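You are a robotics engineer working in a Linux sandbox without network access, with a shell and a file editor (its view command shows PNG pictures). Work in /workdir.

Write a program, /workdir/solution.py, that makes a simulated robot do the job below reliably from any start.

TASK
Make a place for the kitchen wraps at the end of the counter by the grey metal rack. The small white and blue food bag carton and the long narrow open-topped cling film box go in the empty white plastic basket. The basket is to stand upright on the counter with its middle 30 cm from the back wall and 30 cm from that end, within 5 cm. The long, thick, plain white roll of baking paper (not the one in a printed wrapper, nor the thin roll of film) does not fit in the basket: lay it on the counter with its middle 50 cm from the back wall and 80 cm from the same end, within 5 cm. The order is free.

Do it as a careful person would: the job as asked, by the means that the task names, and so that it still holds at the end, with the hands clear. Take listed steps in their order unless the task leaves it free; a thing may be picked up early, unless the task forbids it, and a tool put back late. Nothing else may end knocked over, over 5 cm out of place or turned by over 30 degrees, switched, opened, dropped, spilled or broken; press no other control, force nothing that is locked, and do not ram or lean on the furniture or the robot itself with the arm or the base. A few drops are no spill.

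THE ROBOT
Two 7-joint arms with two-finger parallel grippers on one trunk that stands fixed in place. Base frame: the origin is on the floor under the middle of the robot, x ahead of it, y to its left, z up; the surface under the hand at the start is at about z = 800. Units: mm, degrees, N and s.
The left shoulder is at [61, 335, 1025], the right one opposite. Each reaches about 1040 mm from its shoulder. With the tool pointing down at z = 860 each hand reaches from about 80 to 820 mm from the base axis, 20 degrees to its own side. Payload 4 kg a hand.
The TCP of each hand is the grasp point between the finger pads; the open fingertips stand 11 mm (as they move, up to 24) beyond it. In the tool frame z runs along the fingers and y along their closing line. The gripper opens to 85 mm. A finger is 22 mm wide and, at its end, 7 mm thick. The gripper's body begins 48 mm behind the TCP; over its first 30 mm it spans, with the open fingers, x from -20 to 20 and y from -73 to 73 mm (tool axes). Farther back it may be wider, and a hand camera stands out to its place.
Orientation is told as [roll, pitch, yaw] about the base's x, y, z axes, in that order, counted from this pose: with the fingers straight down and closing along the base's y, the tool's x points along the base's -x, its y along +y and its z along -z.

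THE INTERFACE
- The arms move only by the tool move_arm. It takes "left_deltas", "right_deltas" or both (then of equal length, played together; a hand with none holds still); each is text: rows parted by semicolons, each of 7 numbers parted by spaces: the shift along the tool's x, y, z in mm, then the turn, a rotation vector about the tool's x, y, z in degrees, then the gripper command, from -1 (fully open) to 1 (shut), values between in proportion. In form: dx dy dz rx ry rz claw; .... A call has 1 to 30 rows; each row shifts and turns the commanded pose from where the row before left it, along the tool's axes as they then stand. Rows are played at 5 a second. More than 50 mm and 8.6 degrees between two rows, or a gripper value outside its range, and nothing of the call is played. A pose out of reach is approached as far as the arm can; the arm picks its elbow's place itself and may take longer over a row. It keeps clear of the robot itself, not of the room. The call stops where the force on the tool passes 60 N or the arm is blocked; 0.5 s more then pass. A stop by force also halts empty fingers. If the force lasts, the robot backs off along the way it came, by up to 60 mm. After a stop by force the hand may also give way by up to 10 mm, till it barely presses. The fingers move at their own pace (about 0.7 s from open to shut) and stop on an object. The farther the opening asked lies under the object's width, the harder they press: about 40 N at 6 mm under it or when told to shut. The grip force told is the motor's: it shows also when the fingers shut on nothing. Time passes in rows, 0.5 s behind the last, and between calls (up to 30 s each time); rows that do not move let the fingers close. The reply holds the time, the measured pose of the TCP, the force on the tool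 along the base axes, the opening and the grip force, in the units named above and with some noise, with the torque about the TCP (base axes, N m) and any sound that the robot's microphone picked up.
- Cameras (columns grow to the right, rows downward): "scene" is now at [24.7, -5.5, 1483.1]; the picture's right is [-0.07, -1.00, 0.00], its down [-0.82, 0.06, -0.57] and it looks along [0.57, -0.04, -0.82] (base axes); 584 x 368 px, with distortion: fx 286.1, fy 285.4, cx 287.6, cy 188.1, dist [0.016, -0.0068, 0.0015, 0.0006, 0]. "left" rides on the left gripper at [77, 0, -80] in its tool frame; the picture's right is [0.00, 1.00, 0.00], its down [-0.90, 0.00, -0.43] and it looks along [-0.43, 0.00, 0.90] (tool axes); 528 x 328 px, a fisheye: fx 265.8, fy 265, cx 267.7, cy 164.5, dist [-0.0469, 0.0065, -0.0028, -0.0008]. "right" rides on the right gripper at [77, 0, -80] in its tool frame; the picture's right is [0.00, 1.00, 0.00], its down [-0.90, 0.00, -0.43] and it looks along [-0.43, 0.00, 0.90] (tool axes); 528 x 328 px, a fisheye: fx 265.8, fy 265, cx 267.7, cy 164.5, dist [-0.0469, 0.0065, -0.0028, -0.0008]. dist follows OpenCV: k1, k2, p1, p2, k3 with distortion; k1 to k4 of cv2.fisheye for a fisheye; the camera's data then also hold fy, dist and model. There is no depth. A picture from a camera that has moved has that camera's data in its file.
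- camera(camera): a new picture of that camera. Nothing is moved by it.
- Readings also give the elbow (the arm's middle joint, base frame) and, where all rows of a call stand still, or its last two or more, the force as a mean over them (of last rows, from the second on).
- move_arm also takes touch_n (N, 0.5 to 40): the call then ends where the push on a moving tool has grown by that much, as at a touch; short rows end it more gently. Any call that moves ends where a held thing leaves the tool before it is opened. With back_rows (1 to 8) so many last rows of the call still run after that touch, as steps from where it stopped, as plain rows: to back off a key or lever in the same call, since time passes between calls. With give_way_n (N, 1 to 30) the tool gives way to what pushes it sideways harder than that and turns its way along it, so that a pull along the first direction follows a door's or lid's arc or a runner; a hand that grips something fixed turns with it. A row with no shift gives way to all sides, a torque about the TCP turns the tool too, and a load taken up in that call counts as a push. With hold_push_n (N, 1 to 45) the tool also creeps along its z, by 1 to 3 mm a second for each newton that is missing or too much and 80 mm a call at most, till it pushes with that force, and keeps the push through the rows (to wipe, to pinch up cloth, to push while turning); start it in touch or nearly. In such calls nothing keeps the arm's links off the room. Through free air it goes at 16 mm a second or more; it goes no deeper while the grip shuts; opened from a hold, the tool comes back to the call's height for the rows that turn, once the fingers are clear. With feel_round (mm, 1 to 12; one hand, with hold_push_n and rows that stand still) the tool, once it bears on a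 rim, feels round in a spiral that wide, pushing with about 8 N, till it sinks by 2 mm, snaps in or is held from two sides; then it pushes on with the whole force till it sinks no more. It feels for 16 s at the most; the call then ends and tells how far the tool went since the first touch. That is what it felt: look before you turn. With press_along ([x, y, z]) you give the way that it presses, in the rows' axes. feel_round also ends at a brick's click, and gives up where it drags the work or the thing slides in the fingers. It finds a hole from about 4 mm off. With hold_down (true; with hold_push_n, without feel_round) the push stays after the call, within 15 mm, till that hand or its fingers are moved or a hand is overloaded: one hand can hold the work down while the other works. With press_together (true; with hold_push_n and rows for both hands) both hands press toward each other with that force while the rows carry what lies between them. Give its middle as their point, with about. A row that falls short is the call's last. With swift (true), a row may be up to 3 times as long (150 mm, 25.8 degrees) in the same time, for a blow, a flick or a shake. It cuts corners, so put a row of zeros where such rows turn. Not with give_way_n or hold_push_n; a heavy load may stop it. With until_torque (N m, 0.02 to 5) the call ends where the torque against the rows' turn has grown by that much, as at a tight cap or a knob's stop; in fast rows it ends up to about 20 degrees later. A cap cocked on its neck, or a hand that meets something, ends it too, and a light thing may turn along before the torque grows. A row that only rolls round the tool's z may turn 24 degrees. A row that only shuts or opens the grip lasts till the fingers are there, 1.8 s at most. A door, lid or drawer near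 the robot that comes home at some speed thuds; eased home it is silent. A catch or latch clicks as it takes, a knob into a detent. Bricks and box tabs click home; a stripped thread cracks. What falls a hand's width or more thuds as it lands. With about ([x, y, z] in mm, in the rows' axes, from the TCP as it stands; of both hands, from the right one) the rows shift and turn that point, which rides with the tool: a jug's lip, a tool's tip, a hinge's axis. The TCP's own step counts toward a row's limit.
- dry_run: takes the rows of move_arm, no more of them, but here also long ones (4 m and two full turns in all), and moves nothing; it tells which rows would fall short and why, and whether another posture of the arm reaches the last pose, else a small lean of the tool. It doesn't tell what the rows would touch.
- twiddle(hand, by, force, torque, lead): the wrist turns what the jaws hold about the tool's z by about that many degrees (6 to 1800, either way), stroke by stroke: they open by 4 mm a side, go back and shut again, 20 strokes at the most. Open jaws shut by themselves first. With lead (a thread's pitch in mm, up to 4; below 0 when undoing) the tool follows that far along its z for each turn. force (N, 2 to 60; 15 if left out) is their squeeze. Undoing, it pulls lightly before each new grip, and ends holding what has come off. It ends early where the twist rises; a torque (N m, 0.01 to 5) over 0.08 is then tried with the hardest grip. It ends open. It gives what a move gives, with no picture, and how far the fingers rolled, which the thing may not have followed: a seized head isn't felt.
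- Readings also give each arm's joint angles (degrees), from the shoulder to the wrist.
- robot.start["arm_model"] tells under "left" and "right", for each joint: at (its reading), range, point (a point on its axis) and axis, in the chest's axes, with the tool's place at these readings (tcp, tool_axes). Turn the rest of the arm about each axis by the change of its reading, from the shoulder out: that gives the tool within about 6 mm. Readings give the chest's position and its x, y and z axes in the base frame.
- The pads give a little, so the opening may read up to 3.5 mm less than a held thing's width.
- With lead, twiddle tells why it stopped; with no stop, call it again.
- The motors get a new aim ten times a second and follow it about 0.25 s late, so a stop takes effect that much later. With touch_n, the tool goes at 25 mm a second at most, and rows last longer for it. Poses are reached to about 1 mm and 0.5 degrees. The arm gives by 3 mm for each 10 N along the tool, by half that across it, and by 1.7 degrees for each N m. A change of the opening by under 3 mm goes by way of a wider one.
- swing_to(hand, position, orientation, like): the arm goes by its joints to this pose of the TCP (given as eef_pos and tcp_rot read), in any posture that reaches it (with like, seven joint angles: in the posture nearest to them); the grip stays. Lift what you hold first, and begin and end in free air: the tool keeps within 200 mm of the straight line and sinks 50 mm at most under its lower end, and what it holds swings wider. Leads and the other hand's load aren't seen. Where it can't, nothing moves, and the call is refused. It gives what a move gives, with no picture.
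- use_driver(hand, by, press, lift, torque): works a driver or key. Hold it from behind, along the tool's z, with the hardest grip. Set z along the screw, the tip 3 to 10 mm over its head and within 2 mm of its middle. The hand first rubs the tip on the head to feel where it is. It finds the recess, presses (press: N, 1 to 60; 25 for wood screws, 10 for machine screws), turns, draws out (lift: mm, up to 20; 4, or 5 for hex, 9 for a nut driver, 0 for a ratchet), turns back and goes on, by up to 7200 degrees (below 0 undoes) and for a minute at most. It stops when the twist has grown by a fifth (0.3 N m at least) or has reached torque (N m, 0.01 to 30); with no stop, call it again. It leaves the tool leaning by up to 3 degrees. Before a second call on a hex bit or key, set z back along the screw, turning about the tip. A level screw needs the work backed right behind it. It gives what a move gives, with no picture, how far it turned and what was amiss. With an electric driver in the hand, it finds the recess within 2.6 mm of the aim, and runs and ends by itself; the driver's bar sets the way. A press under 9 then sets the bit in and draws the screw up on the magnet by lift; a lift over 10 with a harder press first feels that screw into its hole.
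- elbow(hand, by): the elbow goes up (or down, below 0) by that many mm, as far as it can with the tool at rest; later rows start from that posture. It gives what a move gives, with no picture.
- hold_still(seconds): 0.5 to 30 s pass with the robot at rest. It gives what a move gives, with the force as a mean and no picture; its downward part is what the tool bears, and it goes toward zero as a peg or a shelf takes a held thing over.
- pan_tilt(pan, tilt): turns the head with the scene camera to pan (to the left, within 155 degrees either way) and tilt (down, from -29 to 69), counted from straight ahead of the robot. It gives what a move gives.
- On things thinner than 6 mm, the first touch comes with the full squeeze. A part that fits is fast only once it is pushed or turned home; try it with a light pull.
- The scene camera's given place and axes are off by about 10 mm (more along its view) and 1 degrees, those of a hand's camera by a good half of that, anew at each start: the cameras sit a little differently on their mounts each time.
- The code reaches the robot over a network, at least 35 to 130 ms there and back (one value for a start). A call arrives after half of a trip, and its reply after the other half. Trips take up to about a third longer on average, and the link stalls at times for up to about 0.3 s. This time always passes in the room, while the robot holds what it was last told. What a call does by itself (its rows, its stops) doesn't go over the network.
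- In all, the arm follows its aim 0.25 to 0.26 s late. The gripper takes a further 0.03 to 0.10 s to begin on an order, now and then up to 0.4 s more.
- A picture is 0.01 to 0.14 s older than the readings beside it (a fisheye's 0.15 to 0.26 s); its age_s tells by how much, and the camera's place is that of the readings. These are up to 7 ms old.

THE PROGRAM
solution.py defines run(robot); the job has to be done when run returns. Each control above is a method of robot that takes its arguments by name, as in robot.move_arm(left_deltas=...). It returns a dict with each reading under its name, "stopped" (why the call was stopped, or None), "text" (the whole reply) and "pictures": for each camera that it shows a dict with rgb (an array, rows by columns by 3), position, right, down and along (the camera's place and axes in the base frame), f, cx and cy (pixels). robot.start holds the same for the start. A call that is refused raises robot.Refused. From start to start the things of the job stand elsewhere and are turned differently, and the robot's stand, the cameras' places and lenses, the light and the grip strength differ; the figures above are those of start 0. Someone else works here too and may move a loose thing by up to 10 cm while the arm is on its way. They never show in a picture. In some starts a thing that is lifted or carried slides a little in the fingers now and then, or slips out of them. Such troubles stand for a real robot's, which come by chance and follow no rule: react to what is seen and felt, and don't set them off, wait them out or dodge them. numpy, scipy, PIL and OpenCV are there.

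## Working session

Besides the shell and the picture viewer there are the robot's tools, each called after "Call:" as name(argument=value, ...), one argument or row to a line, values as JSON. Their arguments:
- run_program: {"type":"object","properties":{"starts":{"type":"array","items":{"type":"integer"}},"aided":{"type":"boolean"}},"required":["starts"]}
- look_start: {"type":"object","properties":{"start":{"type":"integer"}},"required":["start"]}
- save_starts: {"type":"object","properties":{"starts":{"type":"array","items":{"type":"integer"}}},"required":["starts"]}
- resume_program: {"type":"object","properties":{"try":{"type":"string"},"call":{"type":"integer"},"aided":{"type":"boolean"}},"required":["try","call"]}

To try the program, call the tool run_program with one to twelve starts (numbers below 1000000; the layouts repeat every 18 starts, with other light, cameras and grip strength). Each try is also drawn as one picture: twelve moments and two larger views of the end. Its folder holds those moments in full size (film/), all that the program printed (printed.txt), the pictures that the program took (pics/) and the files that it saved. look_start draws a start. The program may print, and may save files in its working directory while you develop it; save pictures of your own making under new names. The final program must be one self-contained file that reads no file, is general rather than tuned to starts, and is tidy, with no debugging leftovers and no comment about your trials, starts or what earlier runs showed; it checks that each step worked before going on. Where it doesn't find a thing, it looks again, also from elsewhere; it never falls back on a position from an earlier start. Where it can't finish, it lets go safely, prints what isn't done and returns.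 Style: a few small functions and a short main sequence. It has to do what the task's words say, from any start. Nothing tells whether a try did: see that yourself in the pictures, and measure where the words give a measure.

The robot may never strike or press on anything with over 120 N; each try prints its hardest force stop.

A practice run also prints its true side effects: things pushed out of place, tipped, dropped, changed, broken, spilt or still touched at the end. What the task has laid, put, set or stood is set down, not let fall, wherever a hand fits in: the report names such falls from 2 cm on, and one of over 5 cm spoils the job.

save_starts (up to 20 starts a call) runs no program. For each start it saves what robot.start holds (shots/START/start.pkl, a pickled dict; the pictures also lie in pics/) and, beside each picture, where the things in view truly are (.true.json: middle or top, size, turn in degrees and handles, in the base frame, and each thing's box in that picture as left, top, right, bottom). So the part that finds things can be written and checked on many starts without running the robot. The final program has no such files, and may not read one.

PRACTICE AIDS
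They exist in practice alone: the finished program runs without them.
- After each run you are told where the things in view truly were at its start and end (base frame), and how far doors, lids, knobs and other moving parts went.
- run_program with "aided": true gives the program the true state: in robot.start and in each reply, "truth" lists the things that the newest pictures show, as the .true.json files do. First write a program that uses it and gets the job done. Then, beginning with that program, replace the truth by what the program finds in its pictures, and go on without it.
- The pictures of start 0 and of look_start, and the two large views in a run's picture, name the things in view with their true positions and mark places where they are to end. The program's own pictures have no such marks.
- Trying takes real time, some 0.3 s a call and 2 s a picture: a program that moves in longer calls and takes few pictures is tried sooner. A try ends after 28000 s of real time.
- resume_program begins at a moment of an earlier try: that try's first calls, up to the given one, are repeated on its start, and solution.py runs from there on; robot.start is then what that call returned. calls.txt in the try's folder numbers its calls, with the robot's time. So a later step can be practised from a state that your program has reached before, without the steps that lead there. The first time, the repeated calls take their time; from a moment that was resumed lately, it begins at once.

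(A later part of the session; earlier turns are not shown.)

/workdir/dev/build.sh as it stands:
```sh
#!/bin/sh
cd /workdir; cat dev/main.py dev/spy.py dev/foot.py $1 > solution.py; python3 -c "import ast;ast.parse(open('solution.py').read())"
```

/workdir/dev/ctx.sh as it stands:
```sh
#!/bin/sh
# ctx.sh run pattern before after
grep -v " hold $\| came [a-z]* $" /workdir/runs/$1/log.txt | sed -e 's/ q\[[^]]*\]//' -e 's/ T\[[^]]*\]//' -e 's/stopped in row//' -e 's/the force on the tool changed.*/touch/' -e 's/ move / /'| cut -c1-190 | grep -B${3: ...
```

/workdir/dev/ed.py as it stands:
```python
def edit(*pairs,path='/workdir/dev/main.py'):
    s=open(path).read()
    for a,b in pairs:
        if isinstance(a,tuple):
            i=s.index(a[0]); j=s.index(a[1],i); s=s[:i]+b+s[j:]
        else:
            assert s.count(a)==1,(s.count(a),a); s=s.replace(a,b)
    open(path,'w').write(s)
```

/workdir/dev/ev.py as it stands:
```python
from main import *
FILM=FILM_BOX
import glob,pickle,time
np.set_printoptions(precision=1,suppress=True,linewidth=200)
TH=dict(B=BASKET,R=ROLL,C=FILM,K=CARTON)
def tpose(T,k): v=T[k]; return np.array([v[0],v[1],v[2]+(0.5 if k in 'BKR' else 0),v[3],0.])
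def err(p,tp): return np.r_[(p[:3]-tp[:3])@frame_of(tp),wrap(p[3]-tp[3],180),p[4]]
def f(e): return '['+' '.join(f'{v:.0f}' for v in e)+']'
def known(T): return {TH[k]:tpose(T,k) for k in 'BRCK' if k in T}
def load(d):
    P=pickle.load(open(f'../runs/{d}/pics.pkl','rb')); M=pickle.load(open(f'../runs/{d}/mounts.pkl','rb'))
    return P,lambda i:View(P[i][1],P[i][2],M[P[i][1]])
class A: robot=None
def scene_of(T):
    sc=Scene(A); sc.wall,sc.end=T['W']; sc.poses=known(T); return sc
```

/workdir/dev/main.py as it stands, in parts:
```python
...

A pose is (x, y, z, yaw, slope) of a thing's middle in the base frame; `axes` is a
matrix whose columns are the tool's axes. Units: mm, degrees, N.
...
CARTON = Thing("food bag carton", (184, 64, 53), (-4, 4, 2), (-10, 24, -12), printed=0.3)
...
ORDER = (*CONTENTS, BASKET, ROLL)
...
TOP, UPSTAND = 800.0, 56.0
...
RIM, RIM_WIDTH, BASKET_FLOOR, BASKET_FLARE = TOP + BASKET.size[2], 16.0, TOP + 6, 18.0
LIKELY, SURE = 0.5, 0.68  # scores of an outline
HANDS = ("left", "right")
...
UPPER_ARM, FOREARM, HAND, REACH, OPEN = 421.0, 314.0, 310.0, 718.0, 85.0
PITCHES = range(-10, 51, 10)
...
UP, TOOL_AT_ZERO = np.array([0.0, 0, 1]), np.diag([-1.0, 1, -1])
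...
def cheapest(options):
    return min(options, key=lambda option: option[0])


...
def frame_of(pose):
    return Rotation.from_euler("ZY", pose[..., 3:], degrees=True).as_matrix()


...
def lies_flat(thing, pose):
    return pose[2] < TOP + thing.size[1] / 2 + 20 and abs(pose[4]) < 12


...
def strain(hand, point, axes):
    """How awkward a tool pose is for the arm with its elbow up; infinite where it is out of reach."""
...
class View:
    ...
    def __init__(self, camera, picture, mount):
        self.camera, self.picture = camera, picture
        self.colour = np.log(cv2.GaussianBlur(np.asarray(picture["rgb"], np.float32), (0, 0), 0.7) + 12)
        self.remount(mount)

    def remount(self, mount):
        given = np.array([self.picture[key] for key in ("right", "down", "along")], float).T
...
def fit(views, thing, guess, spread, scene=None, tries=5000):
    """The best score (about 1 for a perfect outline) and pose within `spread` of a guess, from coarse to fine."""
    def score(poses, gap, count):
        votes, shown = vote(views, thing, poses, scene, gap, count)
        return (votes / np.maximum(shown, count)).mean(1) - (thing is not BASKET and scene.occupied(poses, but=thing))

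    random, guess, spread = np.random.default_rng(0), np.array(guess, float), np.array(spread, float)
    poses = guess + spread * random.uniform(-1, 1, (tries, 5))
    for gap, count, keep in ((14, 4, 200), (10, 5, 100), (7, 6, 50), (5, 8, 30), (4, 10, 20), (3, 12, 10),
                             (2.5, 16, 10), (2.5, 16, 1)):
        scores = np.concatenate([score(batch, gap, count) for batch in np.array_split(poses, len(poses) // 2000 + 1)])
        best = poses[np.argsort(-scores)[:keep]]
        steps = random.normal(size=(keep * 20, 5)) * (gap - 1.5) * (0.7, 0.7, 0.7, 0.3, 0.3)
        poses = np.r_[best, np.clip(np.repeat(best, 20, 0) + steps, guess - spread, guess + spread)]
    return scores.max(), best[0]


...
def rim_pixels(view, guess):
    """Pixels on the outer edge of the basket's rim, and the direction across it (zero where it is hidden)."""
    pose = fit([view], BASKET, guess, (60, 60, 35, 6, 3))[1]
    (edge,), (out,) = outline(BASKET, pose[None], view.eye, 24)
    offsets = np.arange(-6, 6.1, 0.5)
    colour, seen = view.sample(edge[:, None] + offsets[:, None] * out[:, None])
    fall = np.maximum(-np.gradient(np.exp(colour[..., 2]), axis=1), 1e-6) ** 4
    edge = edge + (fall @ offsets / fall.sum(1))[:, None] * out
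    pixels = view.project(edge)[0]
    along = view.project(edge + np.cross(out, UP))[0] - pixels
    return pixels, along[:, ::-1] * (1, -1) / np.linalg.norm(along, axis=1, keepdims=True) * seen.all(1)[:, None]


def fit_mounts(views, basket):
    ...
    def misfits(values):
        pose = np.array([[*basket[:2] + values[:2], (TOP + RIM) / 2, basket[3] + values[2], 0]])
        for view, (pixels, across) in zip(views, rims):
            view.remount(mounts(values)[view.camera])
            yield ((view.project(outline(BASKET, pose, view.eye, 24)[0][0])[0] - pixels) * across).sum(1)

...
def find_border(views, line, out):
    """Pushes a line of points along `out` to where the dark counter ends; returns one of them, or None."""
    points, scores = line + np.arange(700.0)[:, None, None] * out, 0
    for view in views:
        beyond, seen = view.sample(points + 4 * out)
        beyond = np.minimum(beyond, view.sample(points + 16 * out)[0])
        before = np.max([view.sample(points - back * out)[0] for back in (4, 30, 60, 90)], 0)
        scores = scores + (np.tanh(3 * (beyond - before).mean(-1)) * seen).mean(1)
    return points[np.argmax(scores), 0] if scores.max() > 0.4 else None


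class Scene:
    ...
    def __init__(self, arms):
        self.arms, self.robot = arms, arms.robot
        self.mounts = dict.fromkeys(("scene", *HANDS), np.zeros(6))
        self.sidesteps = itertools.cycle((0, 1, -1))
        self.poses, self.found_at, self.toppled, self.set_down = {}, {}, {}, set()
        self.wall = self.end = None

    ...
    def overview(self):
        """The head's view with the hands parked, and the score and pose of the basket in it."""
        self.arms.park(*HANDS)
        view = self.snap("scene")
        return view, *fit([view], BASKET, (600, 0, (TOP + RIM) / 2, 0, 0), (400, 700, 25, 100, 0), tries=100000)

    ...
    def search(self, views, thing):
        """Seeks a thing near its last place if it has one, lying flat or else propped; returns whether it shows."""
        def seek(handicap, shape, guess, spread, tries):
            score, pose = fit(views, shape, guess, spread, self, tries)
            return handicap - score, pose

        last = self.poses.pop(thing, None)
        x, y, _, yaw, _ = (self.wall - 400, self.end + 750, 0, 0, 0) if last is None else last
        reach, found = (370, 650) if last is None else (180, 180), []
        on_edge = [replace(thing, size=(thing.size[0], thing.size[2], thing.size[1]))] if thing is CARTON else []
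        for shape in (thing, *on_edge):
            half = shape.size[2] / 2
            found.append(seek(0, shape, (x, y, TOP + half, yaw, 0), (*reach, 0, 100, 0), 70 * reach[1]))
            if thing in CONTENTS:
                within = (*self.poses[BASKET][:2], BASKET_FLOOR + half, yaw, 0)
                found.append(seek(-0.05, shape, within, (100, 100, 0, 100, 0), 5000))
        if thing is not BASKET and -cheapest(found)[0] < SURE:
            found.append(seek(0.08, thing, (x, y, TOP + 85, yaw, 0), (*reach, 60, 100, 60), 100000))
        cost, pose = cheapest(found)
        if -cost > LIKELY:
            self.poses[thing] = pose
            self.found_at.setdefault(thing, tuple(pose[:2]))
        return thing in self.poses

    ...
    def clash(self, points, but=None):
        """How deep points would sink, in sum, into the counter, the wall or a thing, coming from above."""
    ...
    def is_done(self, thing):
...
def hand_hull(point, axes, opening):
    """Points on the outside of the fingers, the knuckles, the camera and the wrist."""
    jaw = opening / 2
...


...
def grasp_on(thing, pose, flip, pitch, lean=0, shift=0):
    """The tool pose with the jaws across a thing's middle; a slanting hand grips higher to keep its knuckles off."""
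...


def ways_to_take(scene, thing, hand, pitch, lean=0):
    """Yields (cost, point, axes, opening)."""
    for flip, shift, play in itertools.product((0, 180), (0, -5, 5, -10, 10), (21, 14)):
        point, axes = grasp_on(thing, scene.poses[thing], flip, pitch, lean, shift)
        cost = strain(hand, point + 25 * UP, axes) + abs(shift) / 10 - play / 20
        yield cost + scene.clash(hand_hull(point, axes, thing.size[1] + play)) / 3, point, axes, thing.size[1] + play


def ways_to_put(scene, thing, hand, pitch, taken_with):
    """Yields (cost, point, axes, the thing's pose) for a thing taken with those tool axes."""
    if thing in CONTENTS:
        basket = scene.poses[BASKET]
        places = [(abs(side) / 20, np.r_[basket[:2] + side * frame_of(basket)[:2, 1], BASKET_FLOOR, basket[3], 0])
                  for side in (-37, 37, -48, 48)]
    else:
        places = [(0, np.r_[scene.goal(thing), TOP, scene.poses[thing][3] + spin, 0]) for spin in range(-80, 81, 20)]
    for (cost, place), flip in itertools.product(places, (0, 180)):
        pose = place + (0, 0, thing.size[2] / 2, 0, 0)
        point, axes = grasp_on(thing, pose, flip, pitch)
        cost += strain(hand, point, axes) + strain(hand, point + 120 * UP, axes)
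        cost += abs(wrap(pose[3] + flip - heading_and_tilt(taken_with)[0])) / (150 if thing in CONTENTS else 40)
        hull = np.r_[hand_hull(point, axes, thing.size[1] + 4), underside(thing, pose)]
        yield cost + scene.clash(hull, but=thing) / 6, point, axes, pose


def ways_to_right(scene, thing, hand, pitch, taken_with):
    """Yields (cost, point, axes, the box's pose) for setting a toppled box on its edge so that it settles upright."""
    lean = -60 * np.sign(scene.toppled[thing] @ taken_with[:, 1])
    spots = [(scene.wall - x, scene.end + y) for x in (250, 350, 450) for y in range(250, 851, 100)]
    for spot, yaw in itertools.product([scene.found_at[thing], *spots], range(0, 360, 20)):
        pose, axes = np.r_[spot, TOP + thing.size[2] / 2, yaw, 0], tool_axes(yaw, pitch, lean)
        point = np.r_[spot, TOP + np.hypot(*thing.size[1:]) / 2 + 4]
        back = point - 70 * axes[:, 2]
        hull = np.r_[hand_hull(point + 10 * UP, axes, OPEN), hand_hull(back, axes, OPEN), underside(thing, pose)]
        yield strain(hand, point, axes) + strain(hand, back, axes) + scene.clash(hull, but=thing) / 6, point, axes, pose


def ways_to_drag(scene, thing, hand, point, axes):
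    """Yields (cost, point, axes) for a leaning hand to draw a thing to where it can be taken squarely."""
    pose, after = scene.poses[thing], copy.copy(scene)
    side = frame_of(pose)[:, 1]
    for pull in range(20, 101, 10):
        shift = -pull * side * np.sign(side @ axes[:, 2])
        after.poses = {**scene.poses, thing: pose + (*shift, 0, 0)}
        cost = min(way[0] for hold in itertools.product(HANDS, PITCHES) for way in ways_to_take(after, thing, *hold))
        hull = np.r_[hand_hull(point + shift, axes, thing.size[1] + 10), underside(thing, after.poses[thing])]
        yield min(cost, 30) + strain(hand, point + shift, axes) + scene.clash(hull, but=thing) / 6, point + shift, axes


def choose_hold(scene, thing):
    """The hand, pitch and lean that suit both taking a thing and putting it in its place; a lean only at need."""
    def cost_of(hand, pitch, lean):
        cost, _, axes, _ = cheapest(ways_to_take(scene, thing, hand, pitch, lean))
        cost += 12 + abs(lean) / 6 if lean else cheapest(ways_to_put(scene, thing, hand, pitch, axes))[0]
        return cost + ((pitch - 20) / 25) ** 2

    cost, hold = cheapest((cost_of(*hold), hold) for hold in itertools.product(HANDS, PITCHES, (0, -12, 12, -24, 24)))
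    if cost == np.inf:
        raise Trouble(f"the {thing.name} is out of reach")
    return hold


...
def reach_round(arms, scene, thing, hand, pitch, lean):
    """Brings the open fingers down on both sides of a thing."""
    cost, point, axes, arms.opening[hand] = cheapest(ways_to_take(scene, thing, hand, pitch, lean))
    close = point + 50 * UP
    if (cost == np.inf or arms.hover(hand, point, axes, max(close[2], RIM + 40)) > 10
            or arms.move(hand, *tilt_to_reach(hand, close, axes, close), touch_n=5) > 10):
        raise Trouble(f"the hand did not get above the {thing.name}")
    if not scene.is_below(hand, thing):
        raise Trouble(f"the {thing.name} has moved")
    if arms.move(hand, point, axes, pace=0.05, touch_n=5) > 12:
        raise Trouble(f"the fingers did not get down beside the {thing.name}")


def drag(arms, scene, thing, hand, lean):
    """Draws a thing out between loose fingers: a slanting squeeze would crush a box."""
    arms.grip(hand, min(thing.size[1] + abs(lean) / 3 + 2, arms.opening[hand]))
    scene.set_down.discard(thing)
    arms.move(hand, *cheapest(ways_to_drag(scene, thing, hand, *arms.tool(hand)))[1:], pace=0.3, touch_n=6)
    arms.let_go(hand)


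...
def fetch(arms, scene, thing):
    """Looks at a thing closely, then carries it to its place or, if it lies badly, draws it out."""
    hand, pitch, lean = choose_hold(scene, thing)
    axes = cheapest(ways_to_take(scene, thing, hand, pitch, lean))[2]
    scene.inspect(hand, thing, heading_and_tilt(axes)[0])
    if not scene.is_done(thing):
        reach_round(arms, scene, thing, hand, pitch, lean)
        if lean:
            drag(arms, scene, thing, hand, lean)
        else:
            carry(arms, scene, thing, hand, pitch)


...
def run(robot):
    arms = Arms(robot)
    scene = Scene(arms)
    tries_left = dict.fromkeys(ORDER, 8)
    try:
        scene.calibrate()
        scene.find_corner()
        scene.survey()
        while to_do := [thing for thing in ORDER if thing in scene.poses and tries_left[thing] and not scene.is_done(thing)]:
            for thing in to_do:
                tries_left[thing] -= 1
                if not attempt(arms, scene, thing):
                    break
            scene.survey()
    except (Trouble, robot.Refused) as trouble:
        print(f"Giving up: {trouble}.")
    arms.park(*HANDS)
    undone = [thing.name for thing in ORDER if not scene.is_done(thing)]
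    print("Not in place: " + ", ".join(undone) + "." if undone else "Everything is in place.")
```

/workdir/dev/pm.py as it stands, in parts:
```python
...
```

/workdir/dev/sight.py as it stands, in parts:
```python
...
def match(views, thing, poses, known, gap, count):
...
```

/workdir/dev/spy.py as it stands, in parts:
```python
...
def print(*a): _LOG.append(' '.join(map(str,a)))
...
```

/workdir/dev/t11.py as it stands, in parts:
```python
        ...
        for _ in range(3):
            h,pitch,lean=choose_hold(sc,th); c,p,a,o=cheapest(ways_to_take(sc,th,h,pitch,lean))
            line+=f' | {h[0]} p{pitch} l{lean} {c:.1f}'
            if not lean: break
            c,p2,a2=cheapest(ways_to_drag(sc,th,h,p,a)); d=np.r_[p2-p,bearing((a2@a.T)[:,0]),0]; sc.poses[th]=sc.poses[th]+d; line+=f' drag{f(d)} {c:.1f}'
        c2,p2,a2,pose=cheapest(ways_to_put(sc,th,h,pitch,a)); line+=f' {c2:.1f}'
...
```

Call:
run_program(
  starts=[12],
  aided=true,
)

```text
start 12: the program ran to its end; ended at 1015 s after 490 calls; force stops 0; side effects: none; picture: runs/020_start12/film.png
truly, at the start (base frame, mm): food bag carton middle [771.0, -66.0, 826.0], turned -11.0 degrees; white basket top [436.0, -92.0, 804.0], turned -9.0 degrees; cling film box middle [352.0, 375.0, 824.0], turned 133.0 degrees; white basket middle [436.0, -92.0, 857.0], turned -9.0 degrees; counter end top [630.0, -500.0, 800.0], turned -90.0 degrees; unwrapped baking paper roll middle [665.0, 129.0, 825.0], turned 0.0 degrees; black counter top [560.0, 390.0, 800.0], turned -90.0 degrees; kitchen scale tare button middle [677.0, 234.0, 819.0], slid to -0.0 (shut 0.0, open 2.0)
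truly, at the end (base frame, mm): food bag carton middle [648.0, -482.0, 830.0], turned -5.0 degrees; white basket top [653.0, -444.0, 804.0], turned -5.0 degrees; cling film box middle [656.0, -409.0, 832.0], turned 175.0 degrees; white basket middle [653.0, -444.0, 857.0], turned -5.0 degrees; counter end top [630.0, -500.0, 800.0], turned -90.0 degrees; unwrapped baking paper roll middle [455.0, 56.0, 825.0], turned -4.0 degrees; black counter top [560.0, 390.0, 800.0], turned -90.0 degrees; large folded baking paper sheet middle [397.0, 700.0, 800.0], its own corners [[318.0, 520.0, 800.0], [318.0, 520.0, 800.0], [317.0, 880.0, 800.0], [317.0, 880.0, 800.0]], 52% lying open
truly, parts that move: kitchen scale tare button slides from 0 (shut) to 2 (open) mm: -0 at the start, -0 to -0 on the way, -0 at the end; carton flap turns from 0 (shut) to 170 (open) degrees: 0 at the start, 0 to 0 on the way, 0 at the end; kettle switch turns from 0 (shut) to 14 (open) degrees: 0 at the start, 0 to 0 on the way, 0 at the end; right wide cupboard door turns from 0 (shut) to 108 (open) degrees: 0 at the start, 0 to 0 on the way, 0 at the end; second drawer slides from 0 (shut) to 595 (open) mm: 0 at the start, 0 to 0 on the way, 0 at the end; third drawer slides from 0 (shut) to 595 (open) mm: 0 at the start, 0 to 0 on the way, 0 at the end; rear dust tab turns from 0 (shut) to 150 (open) degrees: 0 at the start, 0 to 0 on the way, 0 at the end; end cupboard door turns from 0 (shut) to 108 (open) degrees: 0 at the start, 0 to 0 on the way, 0 at the end
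DROP clin (402, 106, 824, 151, 0, 48) Looking again: the cling film box slipped out. Looking again: the fingers did not get down beside the cling film box. DROP food (482, -169, 836, -8, 90, 64) Looking again: the food bag carton slipped out. Everything is in place. t=1014 cpu=133
```

```bash
cd /workdir/dev && cat > story.py <<'E'
import sys,re
# story.py run [things] [from-pattern] [maxlines]
L=open(f'/workdir/runs/{sys.argv[1]}/log.txt').read().split('\n'); ks=sys.argv[2] if len(sys.argv)>2 else 'CK'
if len(sys.argv)>3: L=L[next(i for i,l in enumerate(L) if re.search(sys.argv[3],l)):]
out=[];grp=[];n=''
def flush():
    if grp:
        def sc(m): return float(m[4])+(0.05 if m[3].startswith('100 100') else -0.08 if m[3].split()[2]!='0' else 0)
        m=max(grp,key=sc); out.append(f'{n} {m[1]} {m[2]} {m[4]} {m[5]}'); grp.clear()
for l in L:
    m=re.match(r'\s+FIT (\w) (n\d) \[(.*?)\] (\S+) (.*)',l)
    if m and grp and grp[0][1]!=m[1] or not m: flush()
    if m:
        if m[1] in ks: grp.append(m)
        continue
    if l.startswith('#'):
        n=l.split()[0]
        if 'STOP' in l: out.append(re.sub(r' [qT]\[.*?\]| \d+\.\d move','',l.split('STOP')[0])[:140]+('left' if 'left the' in l else 'touch' if 'changed' in l else l.split('STOP')[1][20:90]))
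    elif l.strip() and 'FIT_M' not in l: out.append(l.strip()[:110])
print('\n'.join(out[:int(sys.argv[4]) if len(sys.argv)>4 else 200]))
E
python3 story.py 020_start12 CK DROP
```

```text
DROP clin (402, 106, 824, 151, 0, 48)
Looking again: the cling film box slipped out.
#75 C n5 0.80 [400 107 824 -30 0] err[2 -0 0 -1]
#75 K n5 0.92 [771 -68 826 -12 0] err[0 -2 1 -1]
CHOOSE_HOLD ('left', 20, -12)
#82 C n2 0.82 [402 104 824 -29 0] err[-0 1 0 0]
TOP_SIDE C None true tilt 0
BELOW C 0.70 37
#87 l p[401 104 872] r[12 20 156] F[0.9 0.2 -0.5] o69.3 g0.0 touch
Looking again: the fingers did not get down beside the cling film box.
#106 C n5 0.81 [401 106 824 -29 0] err[1 1 0 -0]
#106 K n5 0.98 [771 -67 826 -11 0] err[1 -1 1 -0]
CHOOSE_HOLD ('left', 10, -24)
#113 C n2 0.84 [402 105 824 -29 0] err[-0 1 0 0]
TOP_SIDE C None true tilt 0
BELOW C 0.79 41
#139 C n5 0.89 [420 139 824 -33 0] err[0 1 0 -1]
#139 K n5 0.92 [771 -68 826 -11 0] err[0 -2 1 0]
CHOOSE_HOLD ('left', 0, 0)
#146 C n2 0.82 [420 138 824 -32 0] err[0 1 0 0]
TOP_SIDE C None true tilt 0
BELOW C 0.96 44
#159 l p[442 -60 841] r[0 0 172] F[0.1 0.1 -2.3] o48.1 g20.2 C(441, -60, 832, 172, 0, 50) touch
#168 C n2 0.83 [441 -62 824 -9 0] err[-0 0 -8 -1]
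TOP_SIDE C None true tilt 1
CHOOSE_HOLD ('right', 20, 0)
#175 K n2 1.08 [771 -67 826 -12 0] err[0 -1 1 -1]
TOP_SIDE K None true tilt 0
BELOW K 1.13 78
DROP food (482, -169, 836, -8, 90, 64)
Looking again: the food bag carton slipped out.
#208 C n5 0.77 [441 -60 824 -8 0] err[-0 -1 -8 -0]
#208 K n5 0.64 [479 -170 838 -7 0] edge err[-3 -1 2 1]
CHOOSE_HOLD ('right', 40, -24)
#214 K n2 0.80 [481 -169 838 -9 0] edge err[-1 -0 2 -1]
TOP_SIDE K [-1 -10 -0] true tilt 90
BELOW K 0.82 64
#219 r p[481 -159 868] r[30 36 -170] F[0.3 0.7 0.2] o78.3 g0.0 K(482, -168, 836, -8, 90, 64) C(441, -61, 832, 172, 1, 52) touch
#240 C n5 0.75 [441 -56 830 -8 0] err[-1 -0 -2 -0]
#240 K n5 0.60 [479 -154 838 -7 0] edge err[-4 -0 2 -0]
CHOOSE_HOLD ('right', 0, -24)
#246 K n2 0.76 [483 -155 838 -8 0] edge err[-0 -1 2 -1]
TOP_SIDE K [-1 -10 -0] true tilt 90
BELOW K 0.79 109
#253 r p[485 -141 856] r[24 0 172] F[0.6 1.7 2.2] o74.9 g0.4 K(485, -147, 836, -7, 90, 64) C(440, -55, 832, 173, 2, 53) B(436, -88, 857, -8,touch
#272 C n5 0.71 [441 -53 830 -8 0] err[-0 0 -2 -1]
#272 K n5 0.60 [481 -148 838 -8 0] edge err[-3 -2 2 -1]
CHOOSE_HOLD ('right', 10, -24)
#278 K n2 0.76 [484 -147 838 -6 0] edge err[-0 -1 2 1]
TOP_SIDE K [-1 -10 -0] true tilt 90
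BELOW K 0.79 88
#285 r p[487 -138 856] r[24 9 178] F[0.3 0.0 0.2] o74.8 g0.1 K(487, -142, 836, -6, 90, 64) C(442, -49, 832, 173, 0, 50) B(437, -83, 857, -7,touch
#304 C n5 0.77 [441 -49 824 -7 0] err[1 -0 -8 -0]
#304 K n5 0.66 [485 -144 832 -7 0] edge err[-2 -3 -4 -1]
CHOOSE_HOLD ('right', 0, -12)
#310 K n2 0.75 [485 -143 838 -6 0] edge err[-2 -2 2 0]
TOP_SIDE K [-1 -10 -0] true tilt 90
BELOW K 0.76 112
#336 C n5 0.73 [443 -38 830 -5 0] err[-1 1 -2 0]
#336 K n5 0.57 [487 -121 838 -3 0] edge err[-4 -1 2 1]
CHOOSE_HOLD ('right', 0, 0)
#342 K n2 0.73 [491 -121 838 -4 0] edge err[-0 0 2 0]
TOP_SIDE K [-1 -10 -0] true tilt 90
BELOW K 0.64 116
#347 r p[492 -122 853] r[0 -0 176] F[0.0 1.0 0.5] o85.2 g0.0 K(491, -123, 836, -4, 90, 64) C(442, -39, 832, 175, 0, 50) B(439, -74, 857, -5,touch
#359 r p[504 -494 848] r[60 0 160] F[-0.7 -0.2 0.6] o52.4 g6.5 K(498, -508, 839, -20, 30, 78) touch
#372 K n2 1.04 [504 -488 826 340 0] err[1 0 0 -1]
TOP_SIDE K None true tilt 0
#388 C n5 0.75 [443 -40 824 -5 0] err[-1 1 -8 0]
#388 K n5 0.90 [502 -489 826 341 0] err[-1 -1 0 -0]
CHOOSE_HOLD ('right', 0, 0)
#394 K n2 1.05 [503 -489 826 340 0] err[1 -1 0 -1]
TOP_SIDE K None true tilt 0
BELOW K 1.15 105
#412 r p[436 -113 837] r[-0 0 174] F[-0.7 -0.6 0.9] o62.9 g7.9 K(434, -113, 831, -5, 0, 53) touch
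#421 K n2 0.93 [434 -112 832 -5 0] err[1 -0 3 -0]
TOP_SIDE K None true tilt 0
TOP_SIDE B None true tilt 0
TOP_SIDE B None true tilt 0
CHOOSE_HOLD ('left', 10, 0)
TOP_SIDE R None true tilt 0
BELOW R 0.81 38
#464 l p[454 56 834] r[0 10 176] F[-0.9 -0.3 -2.4] o50.9 g20.7 R(455, 56, 826, -4, 0, 51) touch
TOP_SIDE R None true tilt 0
#489 C n5 0.77 [655 -409 824 -5 0] err[1 0 -8 0]
#489 K n5 0.78 [647 -484 832 -4 0] err[-1 -2 3 1]
Everything is in place.
```

```bash
cd /workdir/dev && python3 - <<'E'
from ed import edit
edit(
('        self.poses, self.found_at, self.toppled, self.set_down = {}, {}, {}, set()\n','        self.poses, self.widths, self.toppled, self.found_at, self.set_down = {}, {}, {}, {}, set()\n'),
('            return handicap - score, pose\n','            return handicap - score, pose, shape.size[1]\n'),
('''        cost, pose = cheapest(found)
        if -cost > LIKELY:
            self.poses[thing] = pose
''','''        cost, pose, width = cheapest(found)
        if -cost > LIKELY:
            self.poses[thing], self.widths[thing] = pose, width
'''),
('''        cost = strain(hand, point + 25 * UP, axes) + abs(shift) / 10 - play / 20
        yield cost + scene.clash(hand_hull(point, axes, thing.size[1] + play)) / 3, point, axes, thing.size[1] + play
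''','''        cost, opening = strain(hand, point + 25 * UP, axes) + abs(shift) / 10 - play / 20, scene.widths[thing] + play
        yield cost + scene.clash(hand_hull(point, axes, opening), but=thing) / 3, point, axes, opening
'''),
('for flip, shift, play in itertools.product((0, 180), (0, -5, 5, -10, 10), (21, 14)):\n','for flip, side, play in itertools.product((0, 180), (0, -1, 1), (21,) if lean else (21, 14, 9)):\n        shift = side * (play / 2 - 4) * (not lean) + lean / 5 * (1 if flip else -1)\n'),
('thing.size[1] + abs(lean) / 3 + 2','scene.widths[thing] + abs(lean) / 3 + 2'),
('def choose_hold(scene, thing):','def choose_hold(scene, thing, hands):'),
('for hold in itertools.product(HANDS, PITCHES, (0,','for hold in itertools.product(hands, PITCHES, (0,'),
('    hand, pitch, lean = choose_hold(scene, thing)\n','    hand, pitch, lean = choose_hold(scene, thing, HANDS)\n'),
('    if not scene.is_done(thing):\n        reach_round','    if not scene.is_done(thing):\n        _, pitch, lean = choose_hold(scene, thing, [hand])\n        reach_round'),
('dict.fromkeys(ORDER, 8)','dict.fromkeys(ORDER, 12)'),
)
edit(('sc.poses=known(T);','sc.poses=known(T); sc.widths={t:t.size[1] for t in ORDER}; sc.found_at={t:p[:2] for t,p in sc.poses.items()};'),path='ev.py')
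edit(('choose_hold(sc,th)','choose_hold(sc,th,HANDS)'),path='t11.py')
E
cat > t17.py <<'E'
from ev import *
# lateral free range for a vertical descent with lean
for th in (FILM,CARTON):
  for lean in (12,24):
    for flip in (0,180):
        pose=np.array([0,0,TOP+th.size[2]/2,0,0.]); p,a=grasp_on(th,pose,flip,10,lean,0); jaw=(th.size[1]+21)/2
        z=np.linspace(-30,16,47); r=[]
        for s in (-1,1):
            pts=p+np.c_[0*z,s*jaw+0*z,z]@a.T; pts=pts[pts[:,2]<TOP+th.size[2]]
            r.append((pts[np.abs(pts[:,1]).argmin(),1].round(1),(TOP+th.size[2]-pts[:,2].min()).round(1)) if len(pts) else None)
        print(th.name,lean,flip,r)
E
python3 t17.py
```

```text
cling film box 12 0 [(np.float64(32.7), np.float64(20.4)), (np.float64(-30.5), np.float64(34.8))]
cling film box 12 180 [(np.float64(-32.7), np.float64(20.4)), (np.float64(30.5), np.float64(34.8))]
cling film box 24 0 [(np.float64(34.7), np.float64(7.8)), (np.float64(-25.1), np.float64(35.8))]
cling film box 24 180 [(np.float64(-34.7), np.float64(7.8)), (np.float64(25.1), np.float64(35.8))]
food bag carton 12 0 [(np.float64(40.3), np.float64(21.3)), (np.float64(-38.3), np.float64(38.9))]
food bag carton 12 180 [(np.float64(-40.3), np.float64(21.3)), (np.float64(38.3), np.float64(38.9))]
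food bag carton 24 0 [(np.float64(42.4), np.float64(7.0)), (np.float64(-32.4), np.float64(41.6))]
food bag carton 24 180 [(np.float64(-42.4), np.float64(7.0)), (np.float64(32.4), np.float64(41.6))]
```

```bash
cd /workdir/dev && python3 - <<'E'
from ed import edit
edit(
(('def ways_to_take(','def ways_to_put('),'''def ways_to_take(scene, thing, hand, pitch, lean=0):
    """Yields (cost, point, axes, opening)."""
    for flip, side, slack in itertools.product((0, 180), (0, -1, 1), (6, 3, 0.5)):
        shift = side * slack + (lean if flip else -lean) / 5
        point, axes = grasp_on(thing, scene.poses[thing], flip, pitch, lean, shift)
        opening = scene.widths[thing] + 8 + 2 * slack + abs(lean) / 3
        if opening <= OPEN:
            clash = scene.clash(hand_hull(point, axes, opening), but=thing)
            yield strain(hand, point + 25 * UP, axes) + clash / 3 + abs(side) / 2 - slack / 5, point, axes, opening


'''),
)
E
python3 t11.py; ./build.sh dev/drop.py
```

```text
0 | l p0 l0 -1.1 3.4 | r p30 l0 -0.3 8.6 | l p10 l0 -0.9 0.2
1 | l p10 l0 -1.0 3.0 | l p10 l24 0.5 drag[-69 11 0 0 0] 2.3 | r p50 l0 0.6 7.0 | l p10 l0 -0.8 0.5
2 | l p10 l0 0.2 2.7 | r p10 l0 -1.1 3.5 | l p10 l0 -1.0 0.5
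3 | l p10 l0 0.2 3.5 | r p10 l0 -1.1 3.4 | l p10 l0 -1.1 0.6
4 | l p0 l0 -0.9 3.1 | l p10 l0 -0.8 3.6 | l p10 l0 -1.2 0.3
5 | l p10 l0 -0.7 3.0 | r p10 l0 -0.6 2.3 | l p20 l0 -0.8 0.8
6 | l p-10 l0 -0.3 3.1 | l p20 l0 0.2 2.9 | l p10 l0 -1.1 0.5
7 | l p10 l0 -1.0 2.9 | r p10 l0 -0.7 3.6 | l p10 l0 -0.6 0.5
8 | l p0 l0 -0.2 2.6 | l p30 l0 -0.5 6.4 | l p10 l0 -0.9 0.3
9 | l p10 l0 1.4 3.3 | r p10 l0 -1.1 3.9 | l p0 l0 -1.1 0.1
10 | l p0 l0 -1.2 2.4 | l p30 l0 -0.5 6.4 | l p10 l0 -1.2 0.3
11 | l p10 l0 -0.0 2.4 | r p30 l0 -0.4 5.1 | l p10 l0 -0.9 0.2
12 | l p0 l0 0.1 3.4 | r p20 l0 -0.8 4.1 | l p10 l0 -1.2 0.6
13 | l p0 l0 -0.9 2.3 | l p20 l0 -0.7 4.4 | l p10 l0 -1.1 0.3
14 | l p10 l0 -1.1 3.1 | r p20 l0 -0.5 3.1 | l p10 l0 -0.9 0.1
15 | l p10 l0 -0.1 3.1 | r p30 l0 -0.4 5.2 | l p10 l0 -1.2 0.4
16 | l p10 l0 -0.7 2.7 | r p30 l0 -0.9 4.8 | r p20 l0 -0.5 0.6
17 | l p0 l0 -0.7 2.4 | l p30 l0 -0.7 5.8 | l p10 l0 -1.0 0.3
```

Call:
run_program(
  starts=[7],
  aided=true,
)

```text
start 7: the program ran to its end; ended at 1420 s after 645 calls; force stops 0; side effects: none; picture: runs/021_start7/film.png
truly, at the start (base frame, mm): food bag carton middle [727.0, -163.0, 826.0], turned 119.0 degrees; white basket top [400.0, -72.0, 804.0], turned -90.0 degrees; cling film box middle [503.0, 376.0, 824.0], turned 114.0 degrees; white basket middle [400.0, -72.0, 857.0], turned -90.0 degrees; counter end top [630.0, -450.0, 800.0], turned -90.0 degrees; unwrapped baking paper roll middle [729.0, 50.0, 825.0], turned 21.0 degrees; black counter top [560.0, 440.0, 800.0], turned -90.0 degrees; carton flap middle [682.0, -82.0, 824.0], turned to 0.0 degrees (shut 0.0, open 170.0)
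truly, at the end (base frame, mm): food bag carton middle [691.0, -367.0, 878.0], turned -90.0 degrees; white basket top [651.0, -399.0, 804.0], turned -91.0 degrees; cling film box middle [686.0, -399.0, 832.0], turned 89.0 degrees; white basket middle [651.0, -399.0, 857.0], turned -91.0 degrees; counter end top [630.0, -450.0, 800.0], turned -90.0 degrees; unwrapped baking paper roll middle [453.0, 104.0, 825.0], turned 21.0 degrees; black counter top [560.0, 440.0, 800.0], turned -90.0 degrees; large folded baking paper sheet middle [397.0, 750.0, 800.0], its own corners [[318.0, 570.0, 800.0], [318.0, 570.0, 800.0], [317.0, 930.0, 800.0], [317.0, 930.0, 800.0]], 52% lying open
truly, parts that move: carton flap turns from 0 (shut) to 170 (open) degrees: 0 at the start, 0 to 0 on the way, 0 at the end; kitchen scale tare button slides from 0 (shut) to 2 (open) mm: -0 at the start, -0 to -0 on the way, -0 at the end; kettle switch turns from 0 (shut) to 14 (open) degrees: 0 at the start, 0 to 0 on the way, -0 at the end; kettle lid turns from 0 (shut) to 82 (open) degrees: -0 at the start, -0 to -0 on the way, -0 at the end; second drawer slides from 0 (shut) to 595 (open) mm: 0 at the start, 0 to 0 on the way, 0 at the end; third drawer slides from 0 (shut) to 595 (open) mm: 0 at the start, 0 to 0 on the way, 0 at the end
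DROP clin (465, 112, 939, 96, 0, 48) Looking again: the cling film box slipped out. DROP food (490, -111, 923, -150, 40, 166) Looking again: the food bag carton slipped out. Looking again: the food bag carton slipped out. Looking again: the food bag carton has moved. Looking again: the food bag carton has moved. Looking again: the food bag carton has moved. Looking again: the food bag carton is out of reach. Looking again: the hand did not get above the food bag carton. Looking again: the food bag carton is out of reach. Looking again: the hand did not get above the food bag carton. Looking again: the food bag carton is out of reach. Looking again: the hand did not get above the food bag carton. Looking again: the hand did not get above the food bag carton. Not in place: food bag carton. t=1420 cpu=282
```

```bash
cd /workdir/dev && python3 story.py 021_start7 K "DROP food" 48; python3 - <<'E'
import pickle
P=pickle.load(open('/workdir/runs/021_start7/pics.pkl','rb'))
print(' '.join(f'{i}:{p[0]}{p[1][0]}' for i,p in enumerate(P) if 34<i<66))
E
```

```text
DROP food (490, -111, 923, -150, 40, 166)
Looking again: the food bag carton slipped out.
#146 K n5 0.59 [489 -107 927 -155 36] err[-1 -4 4 -5]
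CHOOSE_HOLD ('right', -10, 0)
#155 K n3 0.61 [491 -105 927 -157 36] err[-3 -5 4 -7]
TOP_SIDE K None true tilt 40
CHOOSE_HOLD ('right', -10, 0)
BELOW K 0.69 117
#161 r p[487 -106 932] r[-0 26 -156] F[-0.4 -0.3 -0.9] o73.5 g0.0 K(490, -107, 923, -149, 41, 166) left
#164 r p[487 -106 970] r[-0 26 -156] F[-0.6 -0.3 2.0] o71.2 g2.6 K(491, -101, 924, -151, 37, 159) B(401, -74, 857, -90, 0, 115) left
Looking again: the food bag carton slipped out.
#184 K n5 0.53 [482 -77 920 -136 27] err[1 -6 1 -3]
#200 K n5 0.46 [393 -125 838 90 0] edge err[97 -37 -81 43]
CHOOSE_HOLD ('left', 10, 24)
#207 K n2 0.60 [426 -58 916 90 4] err[26 -60 -3 43]
TOP_SIDE K None true tilt 41
CHOOSE_HOLD ('left', 10, 0)
BELOW K 0.41 85
Looking again: the food bag carton has moved.
#229 K n5 0.59 [361 39 877 181 -23] err[-1 -173 -42 -46]
CHOOSE_HOLD ('right', 10, 0)
#238 K n3 0.59 [493 -80 920 185 3] err[-4 4 1 -42]
TOP_SIDE K None true tilt 41
CHOOSE_HOLD ('right', 10, 0)
BELOW K 0.02 86
Looking again: the food bag carton has moved.
#260 K n5 0.53 [480 -73 919 223 24] err[-0 -10 -0 -4]
#276 K n5 0.50 [395 -126 838 -90 0] edge err[96 -36 -81 43]
CHOOSE_HOLD ('left', 10, 24)
#283 K n2 0.61 [428 -58 905 -90 -3] err[25 -58 -14 43]
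TOP_SIDE K None true tilt 41
CHOOSE_HOLD ('left', 20, 0)
BELOW K 0.17 77
Looking again: the food bag carton has moved.
#305 K n5 0.54 [477 -73 928 -135 29] err[1 -12 9 -2]
#321 K n5 0.59 [675 697 945 -51 9] err[-696 -392 26 82]
CHOOSE_HOLD ('left', 20, 12)
#331 K n3 0.69 [738 875 834 -129 -40] err[-870 -468 -85 4]
TOP_SIDE K None true tilt 41
Looking again: the food bag carton is out of reach.
#347 K n5 0.50 [396 -126 838 -90 0] edge err[95 -35 -81 43]
CHOOSE_HOLD ('left', 10, 24)
#354 K n2 0.50 [465 -118 838 -1 0] edge err[43 10 -81 -48]
TOP_SIDE K None true tilt 41
CHOOSE_HOLD ('left', 40, 0)
#356 l p[464 -118 954] r[-0 40 179] F[0.5 -0.8 0.1] o73.3 g0.1 K(487, -82, 918, -131, 41, 159) C(437, -74, 832, 90, 0, 50) B(402, -74, 857, touch
Looking again: the hand did not get above the food bag carton.
#375 K n5 0.50 [364 39 872 -2 23] err[-14 -172 -46 -52]
35:128s 36:133s 37:136l 38:139l 39:143r 40:146r 41:149r 42:152r 43:155r 44:159r 45:170s 46:173l 47:176l 48:181r 49:184r 50:187s 51:190l 52:193l 53:197r 54:200r 55:204l 56:207l 57:211l 58:216s 59:219l 60:222l 61:226r 62:229r 63:232r 64:235r 65:238r
```

```bash
cd /workdir/dev && python3 pm.py /tmp/a.png 3 1 021_start7:41,42,44,45,48,49; ./ctx.sh 021_start7 "^#160" 0 5 | cut -c1-150
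```

```text
#160 343.0 r p[487 -106 932] r[-0 26 -156] F[0.7 0.5 -0.9] o85.1 g0.1 
#161 344.7 r p[487 -106 932] r[-0 26 -156] F[-0.4 -0.3 -0.9] o73.5 g0.0 K(490, -107, 923, -149, 41, 166) STOP  1 (right hand): the held thing left the
#162 346.0 r p[487 -106 932] r[0 26 -156] F[0.0 -1.1 0.1] o74.0 g0.0 
#163 346.9 r p[486 -106 933] r[0 26 -156] F[-1.1 0.7 2.6] o70.2 g14.8 K(490, -106, 923, -149, 41, 167) 
#164 348.0 r p[487 -106 970] r[-0 26 -156] F[-0.6 -0.3 2.0] o71.2 g2.6 K(491, -101, 924, -151, 37, 159) B(401, -74, 857, -90, 0, 115) STOP  3 (right h
#165 349.5 r p[486 -107 1072] r[0 26 -156] F[0.0 -0.4 0.1] o67.3 g0.1 K(491, -99, 924, -149, 38, 160) 
```

View /tmp/a.png

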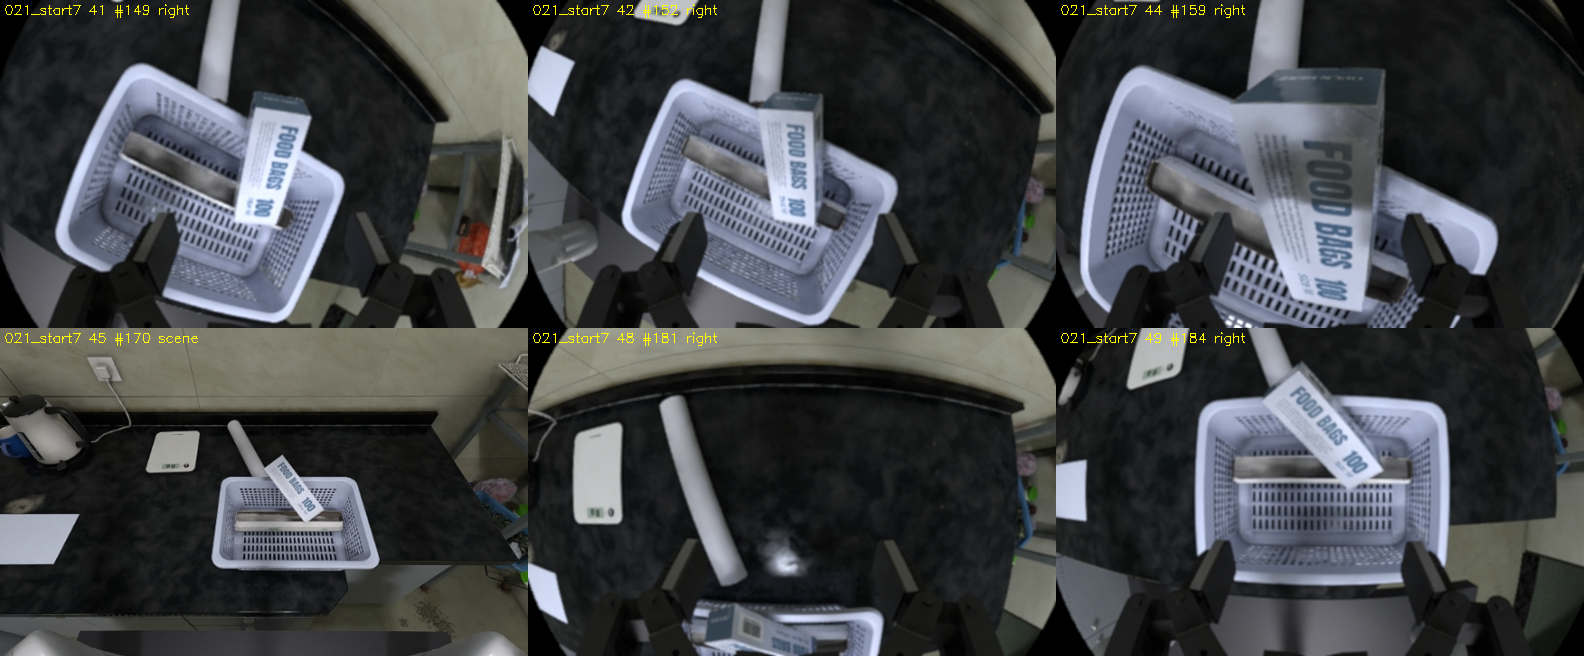

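```bash
cd /workdir/dev && cp main.py main_v15.py && python3 - <<'E'
from ed import edit
edit(
('(x, y, z, yaw, slope) of','(x, y, z, yaw, slope, roll) of'),
('"ZY", pose','"ZYX", pose'),
('(tries, 5))','(tries, 6))'),
('(keep * 20, 5)) * (gap - 1.5) * (0.7, 0.7, 0.7, 0.3, 0.3)','(keep * 20, 6)) * (gap - 1.5) * (0.7, 0.7, 0.7, 0.3, 0.5, 1.5)'),
('(60, 60, 35, 6, 3))','(60, 60, 35, 6, 3, 0))'),
('basket[3] + values[2], 0]])','basket[3] + values[2], 0, 0]])'),
('(TOP + RIM) / 2, 0, 0), (400, 700, 25, 100, 0)','(TOP + RIM) / 2, 0, 0, 0), (400, 700, 25, 100, 0, 0)'),
('x, y, _, yaw, _ = (self.wall - 400, self.end + 750, 0, 0, 0) if last is None else last','x, y, _, yaw = (self.wall - 400, self.end + 750, 0, 0) if last is None else last[:4]'),
('TOP + half, yaw, 0), (*reach, 0, 100, 0)','TOP + half, yaw, 0, 0), (*reach, 0, 100, 0, 0)'),
('BASKET_FLOOR + half, yaw, 0)','BASKET_FLOOR + half, yaw, 0, 0)'),
('(100, 100, 0, 100, 0)','(100, 100, 0, 100, 0, 0)'),
('''            found.append(seek(0.08, thing, (x, y, TOP + 85, yaw, 0), (*reach, 60, 100, 60), 100000))
''','''            rough = seek(0, thing, (x, y, TOP + 85, yaw, 0, 0), (*reach, 60, 100, 60, 45), 100000)[1]
            found += [seek(0.08, shape, (*rough[:5], 0), (20, 20, 20, 10, 25, 45), 10000) for shape in (thing, *on_edge)]
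'''),
('BASKET_FLOOR, basket[3], 0])','BASKET_FLOOR, basket[3]])'),
('scene.poses[thing][3] + spin, 0])','scene.poses[thing][3] + spin])'),
('pose = place + (0, 0, thing.size[2] / 2, 0, 0)','pose = np.r_[place + (0, 0, thing.size[2] / 2, 0), 0, 0]'),
('TOP + thing.size[2] / 2, yaw, 0], tool_axes','TOP + thing.size[2] / 2, yaw, 0, 0], tool_axes'),
('pose + (*shift, 0, 0)','pose + (*shift, 0, 0, 0)'),
('abs(pose[4]) < 12','np.abs(pose[4:]).max() < 15'),
('    close = point + 50 * UP\n','    close = point + 50 * frame_of(scene.poses[thing])[:, 2]\n'),
('''        self.remount(mount)

    def remount''','''        tint = self.colour[..., 1:] - self.colour[..., :1]
        tint -= np.median(tint[self.colour[..., 1] > np.quantile(self.colour[..., 1], 0.8)][:, 0])
        ink = np.clip(20 * (np.minimum(tint[..., 0], tint[..., 1] - tint[..., 0]) - 0.08), 0, 1)
        self.colour = np.dstack([self.colour, cv2.GaussianBlur(ink, (0, 0), 2)])
        self.remount(mount)

    def remount'''),
('(beyond - before).mean(-1)','(beyond - before)[..., :3].mean(-1)'),
)
edit(('v[3],0.])','v[3],0.,0.])'),(',p[4]]',',p[4:]]'),path='ev.py')
edit(('[:,0]),0]','[:,0]),0,0]'),path='t11.py')
E
cat > t18.py <<'E'
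from ev import *
ims=[]
for d,idx in (('021_start7',(45,49,42)),('017_start12',(43,47,48)),('013_start0',(10,14,-1)),('014_start4',(66,69,70))):
    P,V=load(d)
    for i in idx:
        v=V(i); im=np.asarray(P[i][2]['rgb'],np.float32)[...,::-1]*0.7; im[...,2]+=v.colour[...,3]*400
        ims.append(cv2.resize(np.clip(im,0,255).astype(np.uint8),(440,274)))
cv2.imwrite('/tmp/a.png',np.vstack([np.hstack(ims[i:i+3]) for i in range(0,12,3)]))
E
python3 t18.py
```

```text
(no output)
```

View /tmp/a.png

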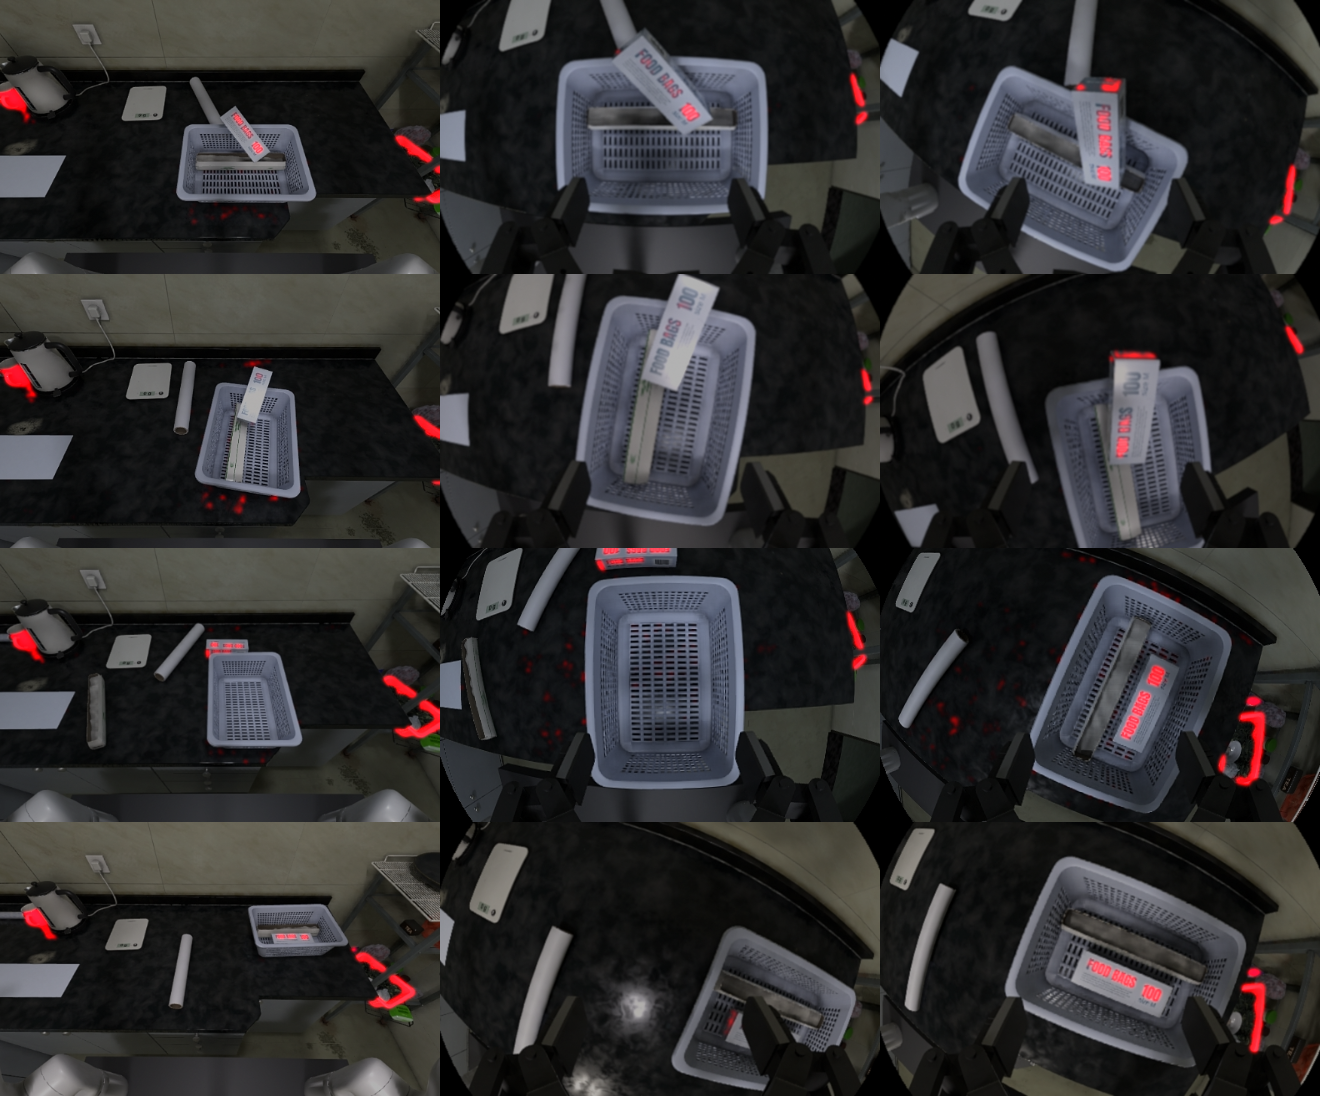

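```bash
cd /workdir/dev && python3 - <<'E'
from ed import edit
edit(
(('        self.colour = np.log(cv2.Gauss','        self.remount(mount)\n\n    def remount'),'''        rgb = cv2.GaussianBlur(np.asarray(picture["rgb"], np.float32), (0, 0), 0.7) + 12
        self.colour = np.dstack([np.log(rgb), blue_ink(rgb)])
'''),
('class View:','''def blue_ink(rgb):
    """For each pixel, the share of its surroundings that has the blue of the carton's print."""
    red, green, blue = cv2.split(rgb)
    red = red * np.median((green / red)[(green > np.quantile(green, 0.8)) & (blue < 250)])
    return cv2.GaussianBlur(np.clip(np.minimum(green - red, blue - green) / 6 - 1, 0, 1), (0, 0), 2.5)


class View:'''),
)
E
python3 t18.py
```

```text
(no output)
```

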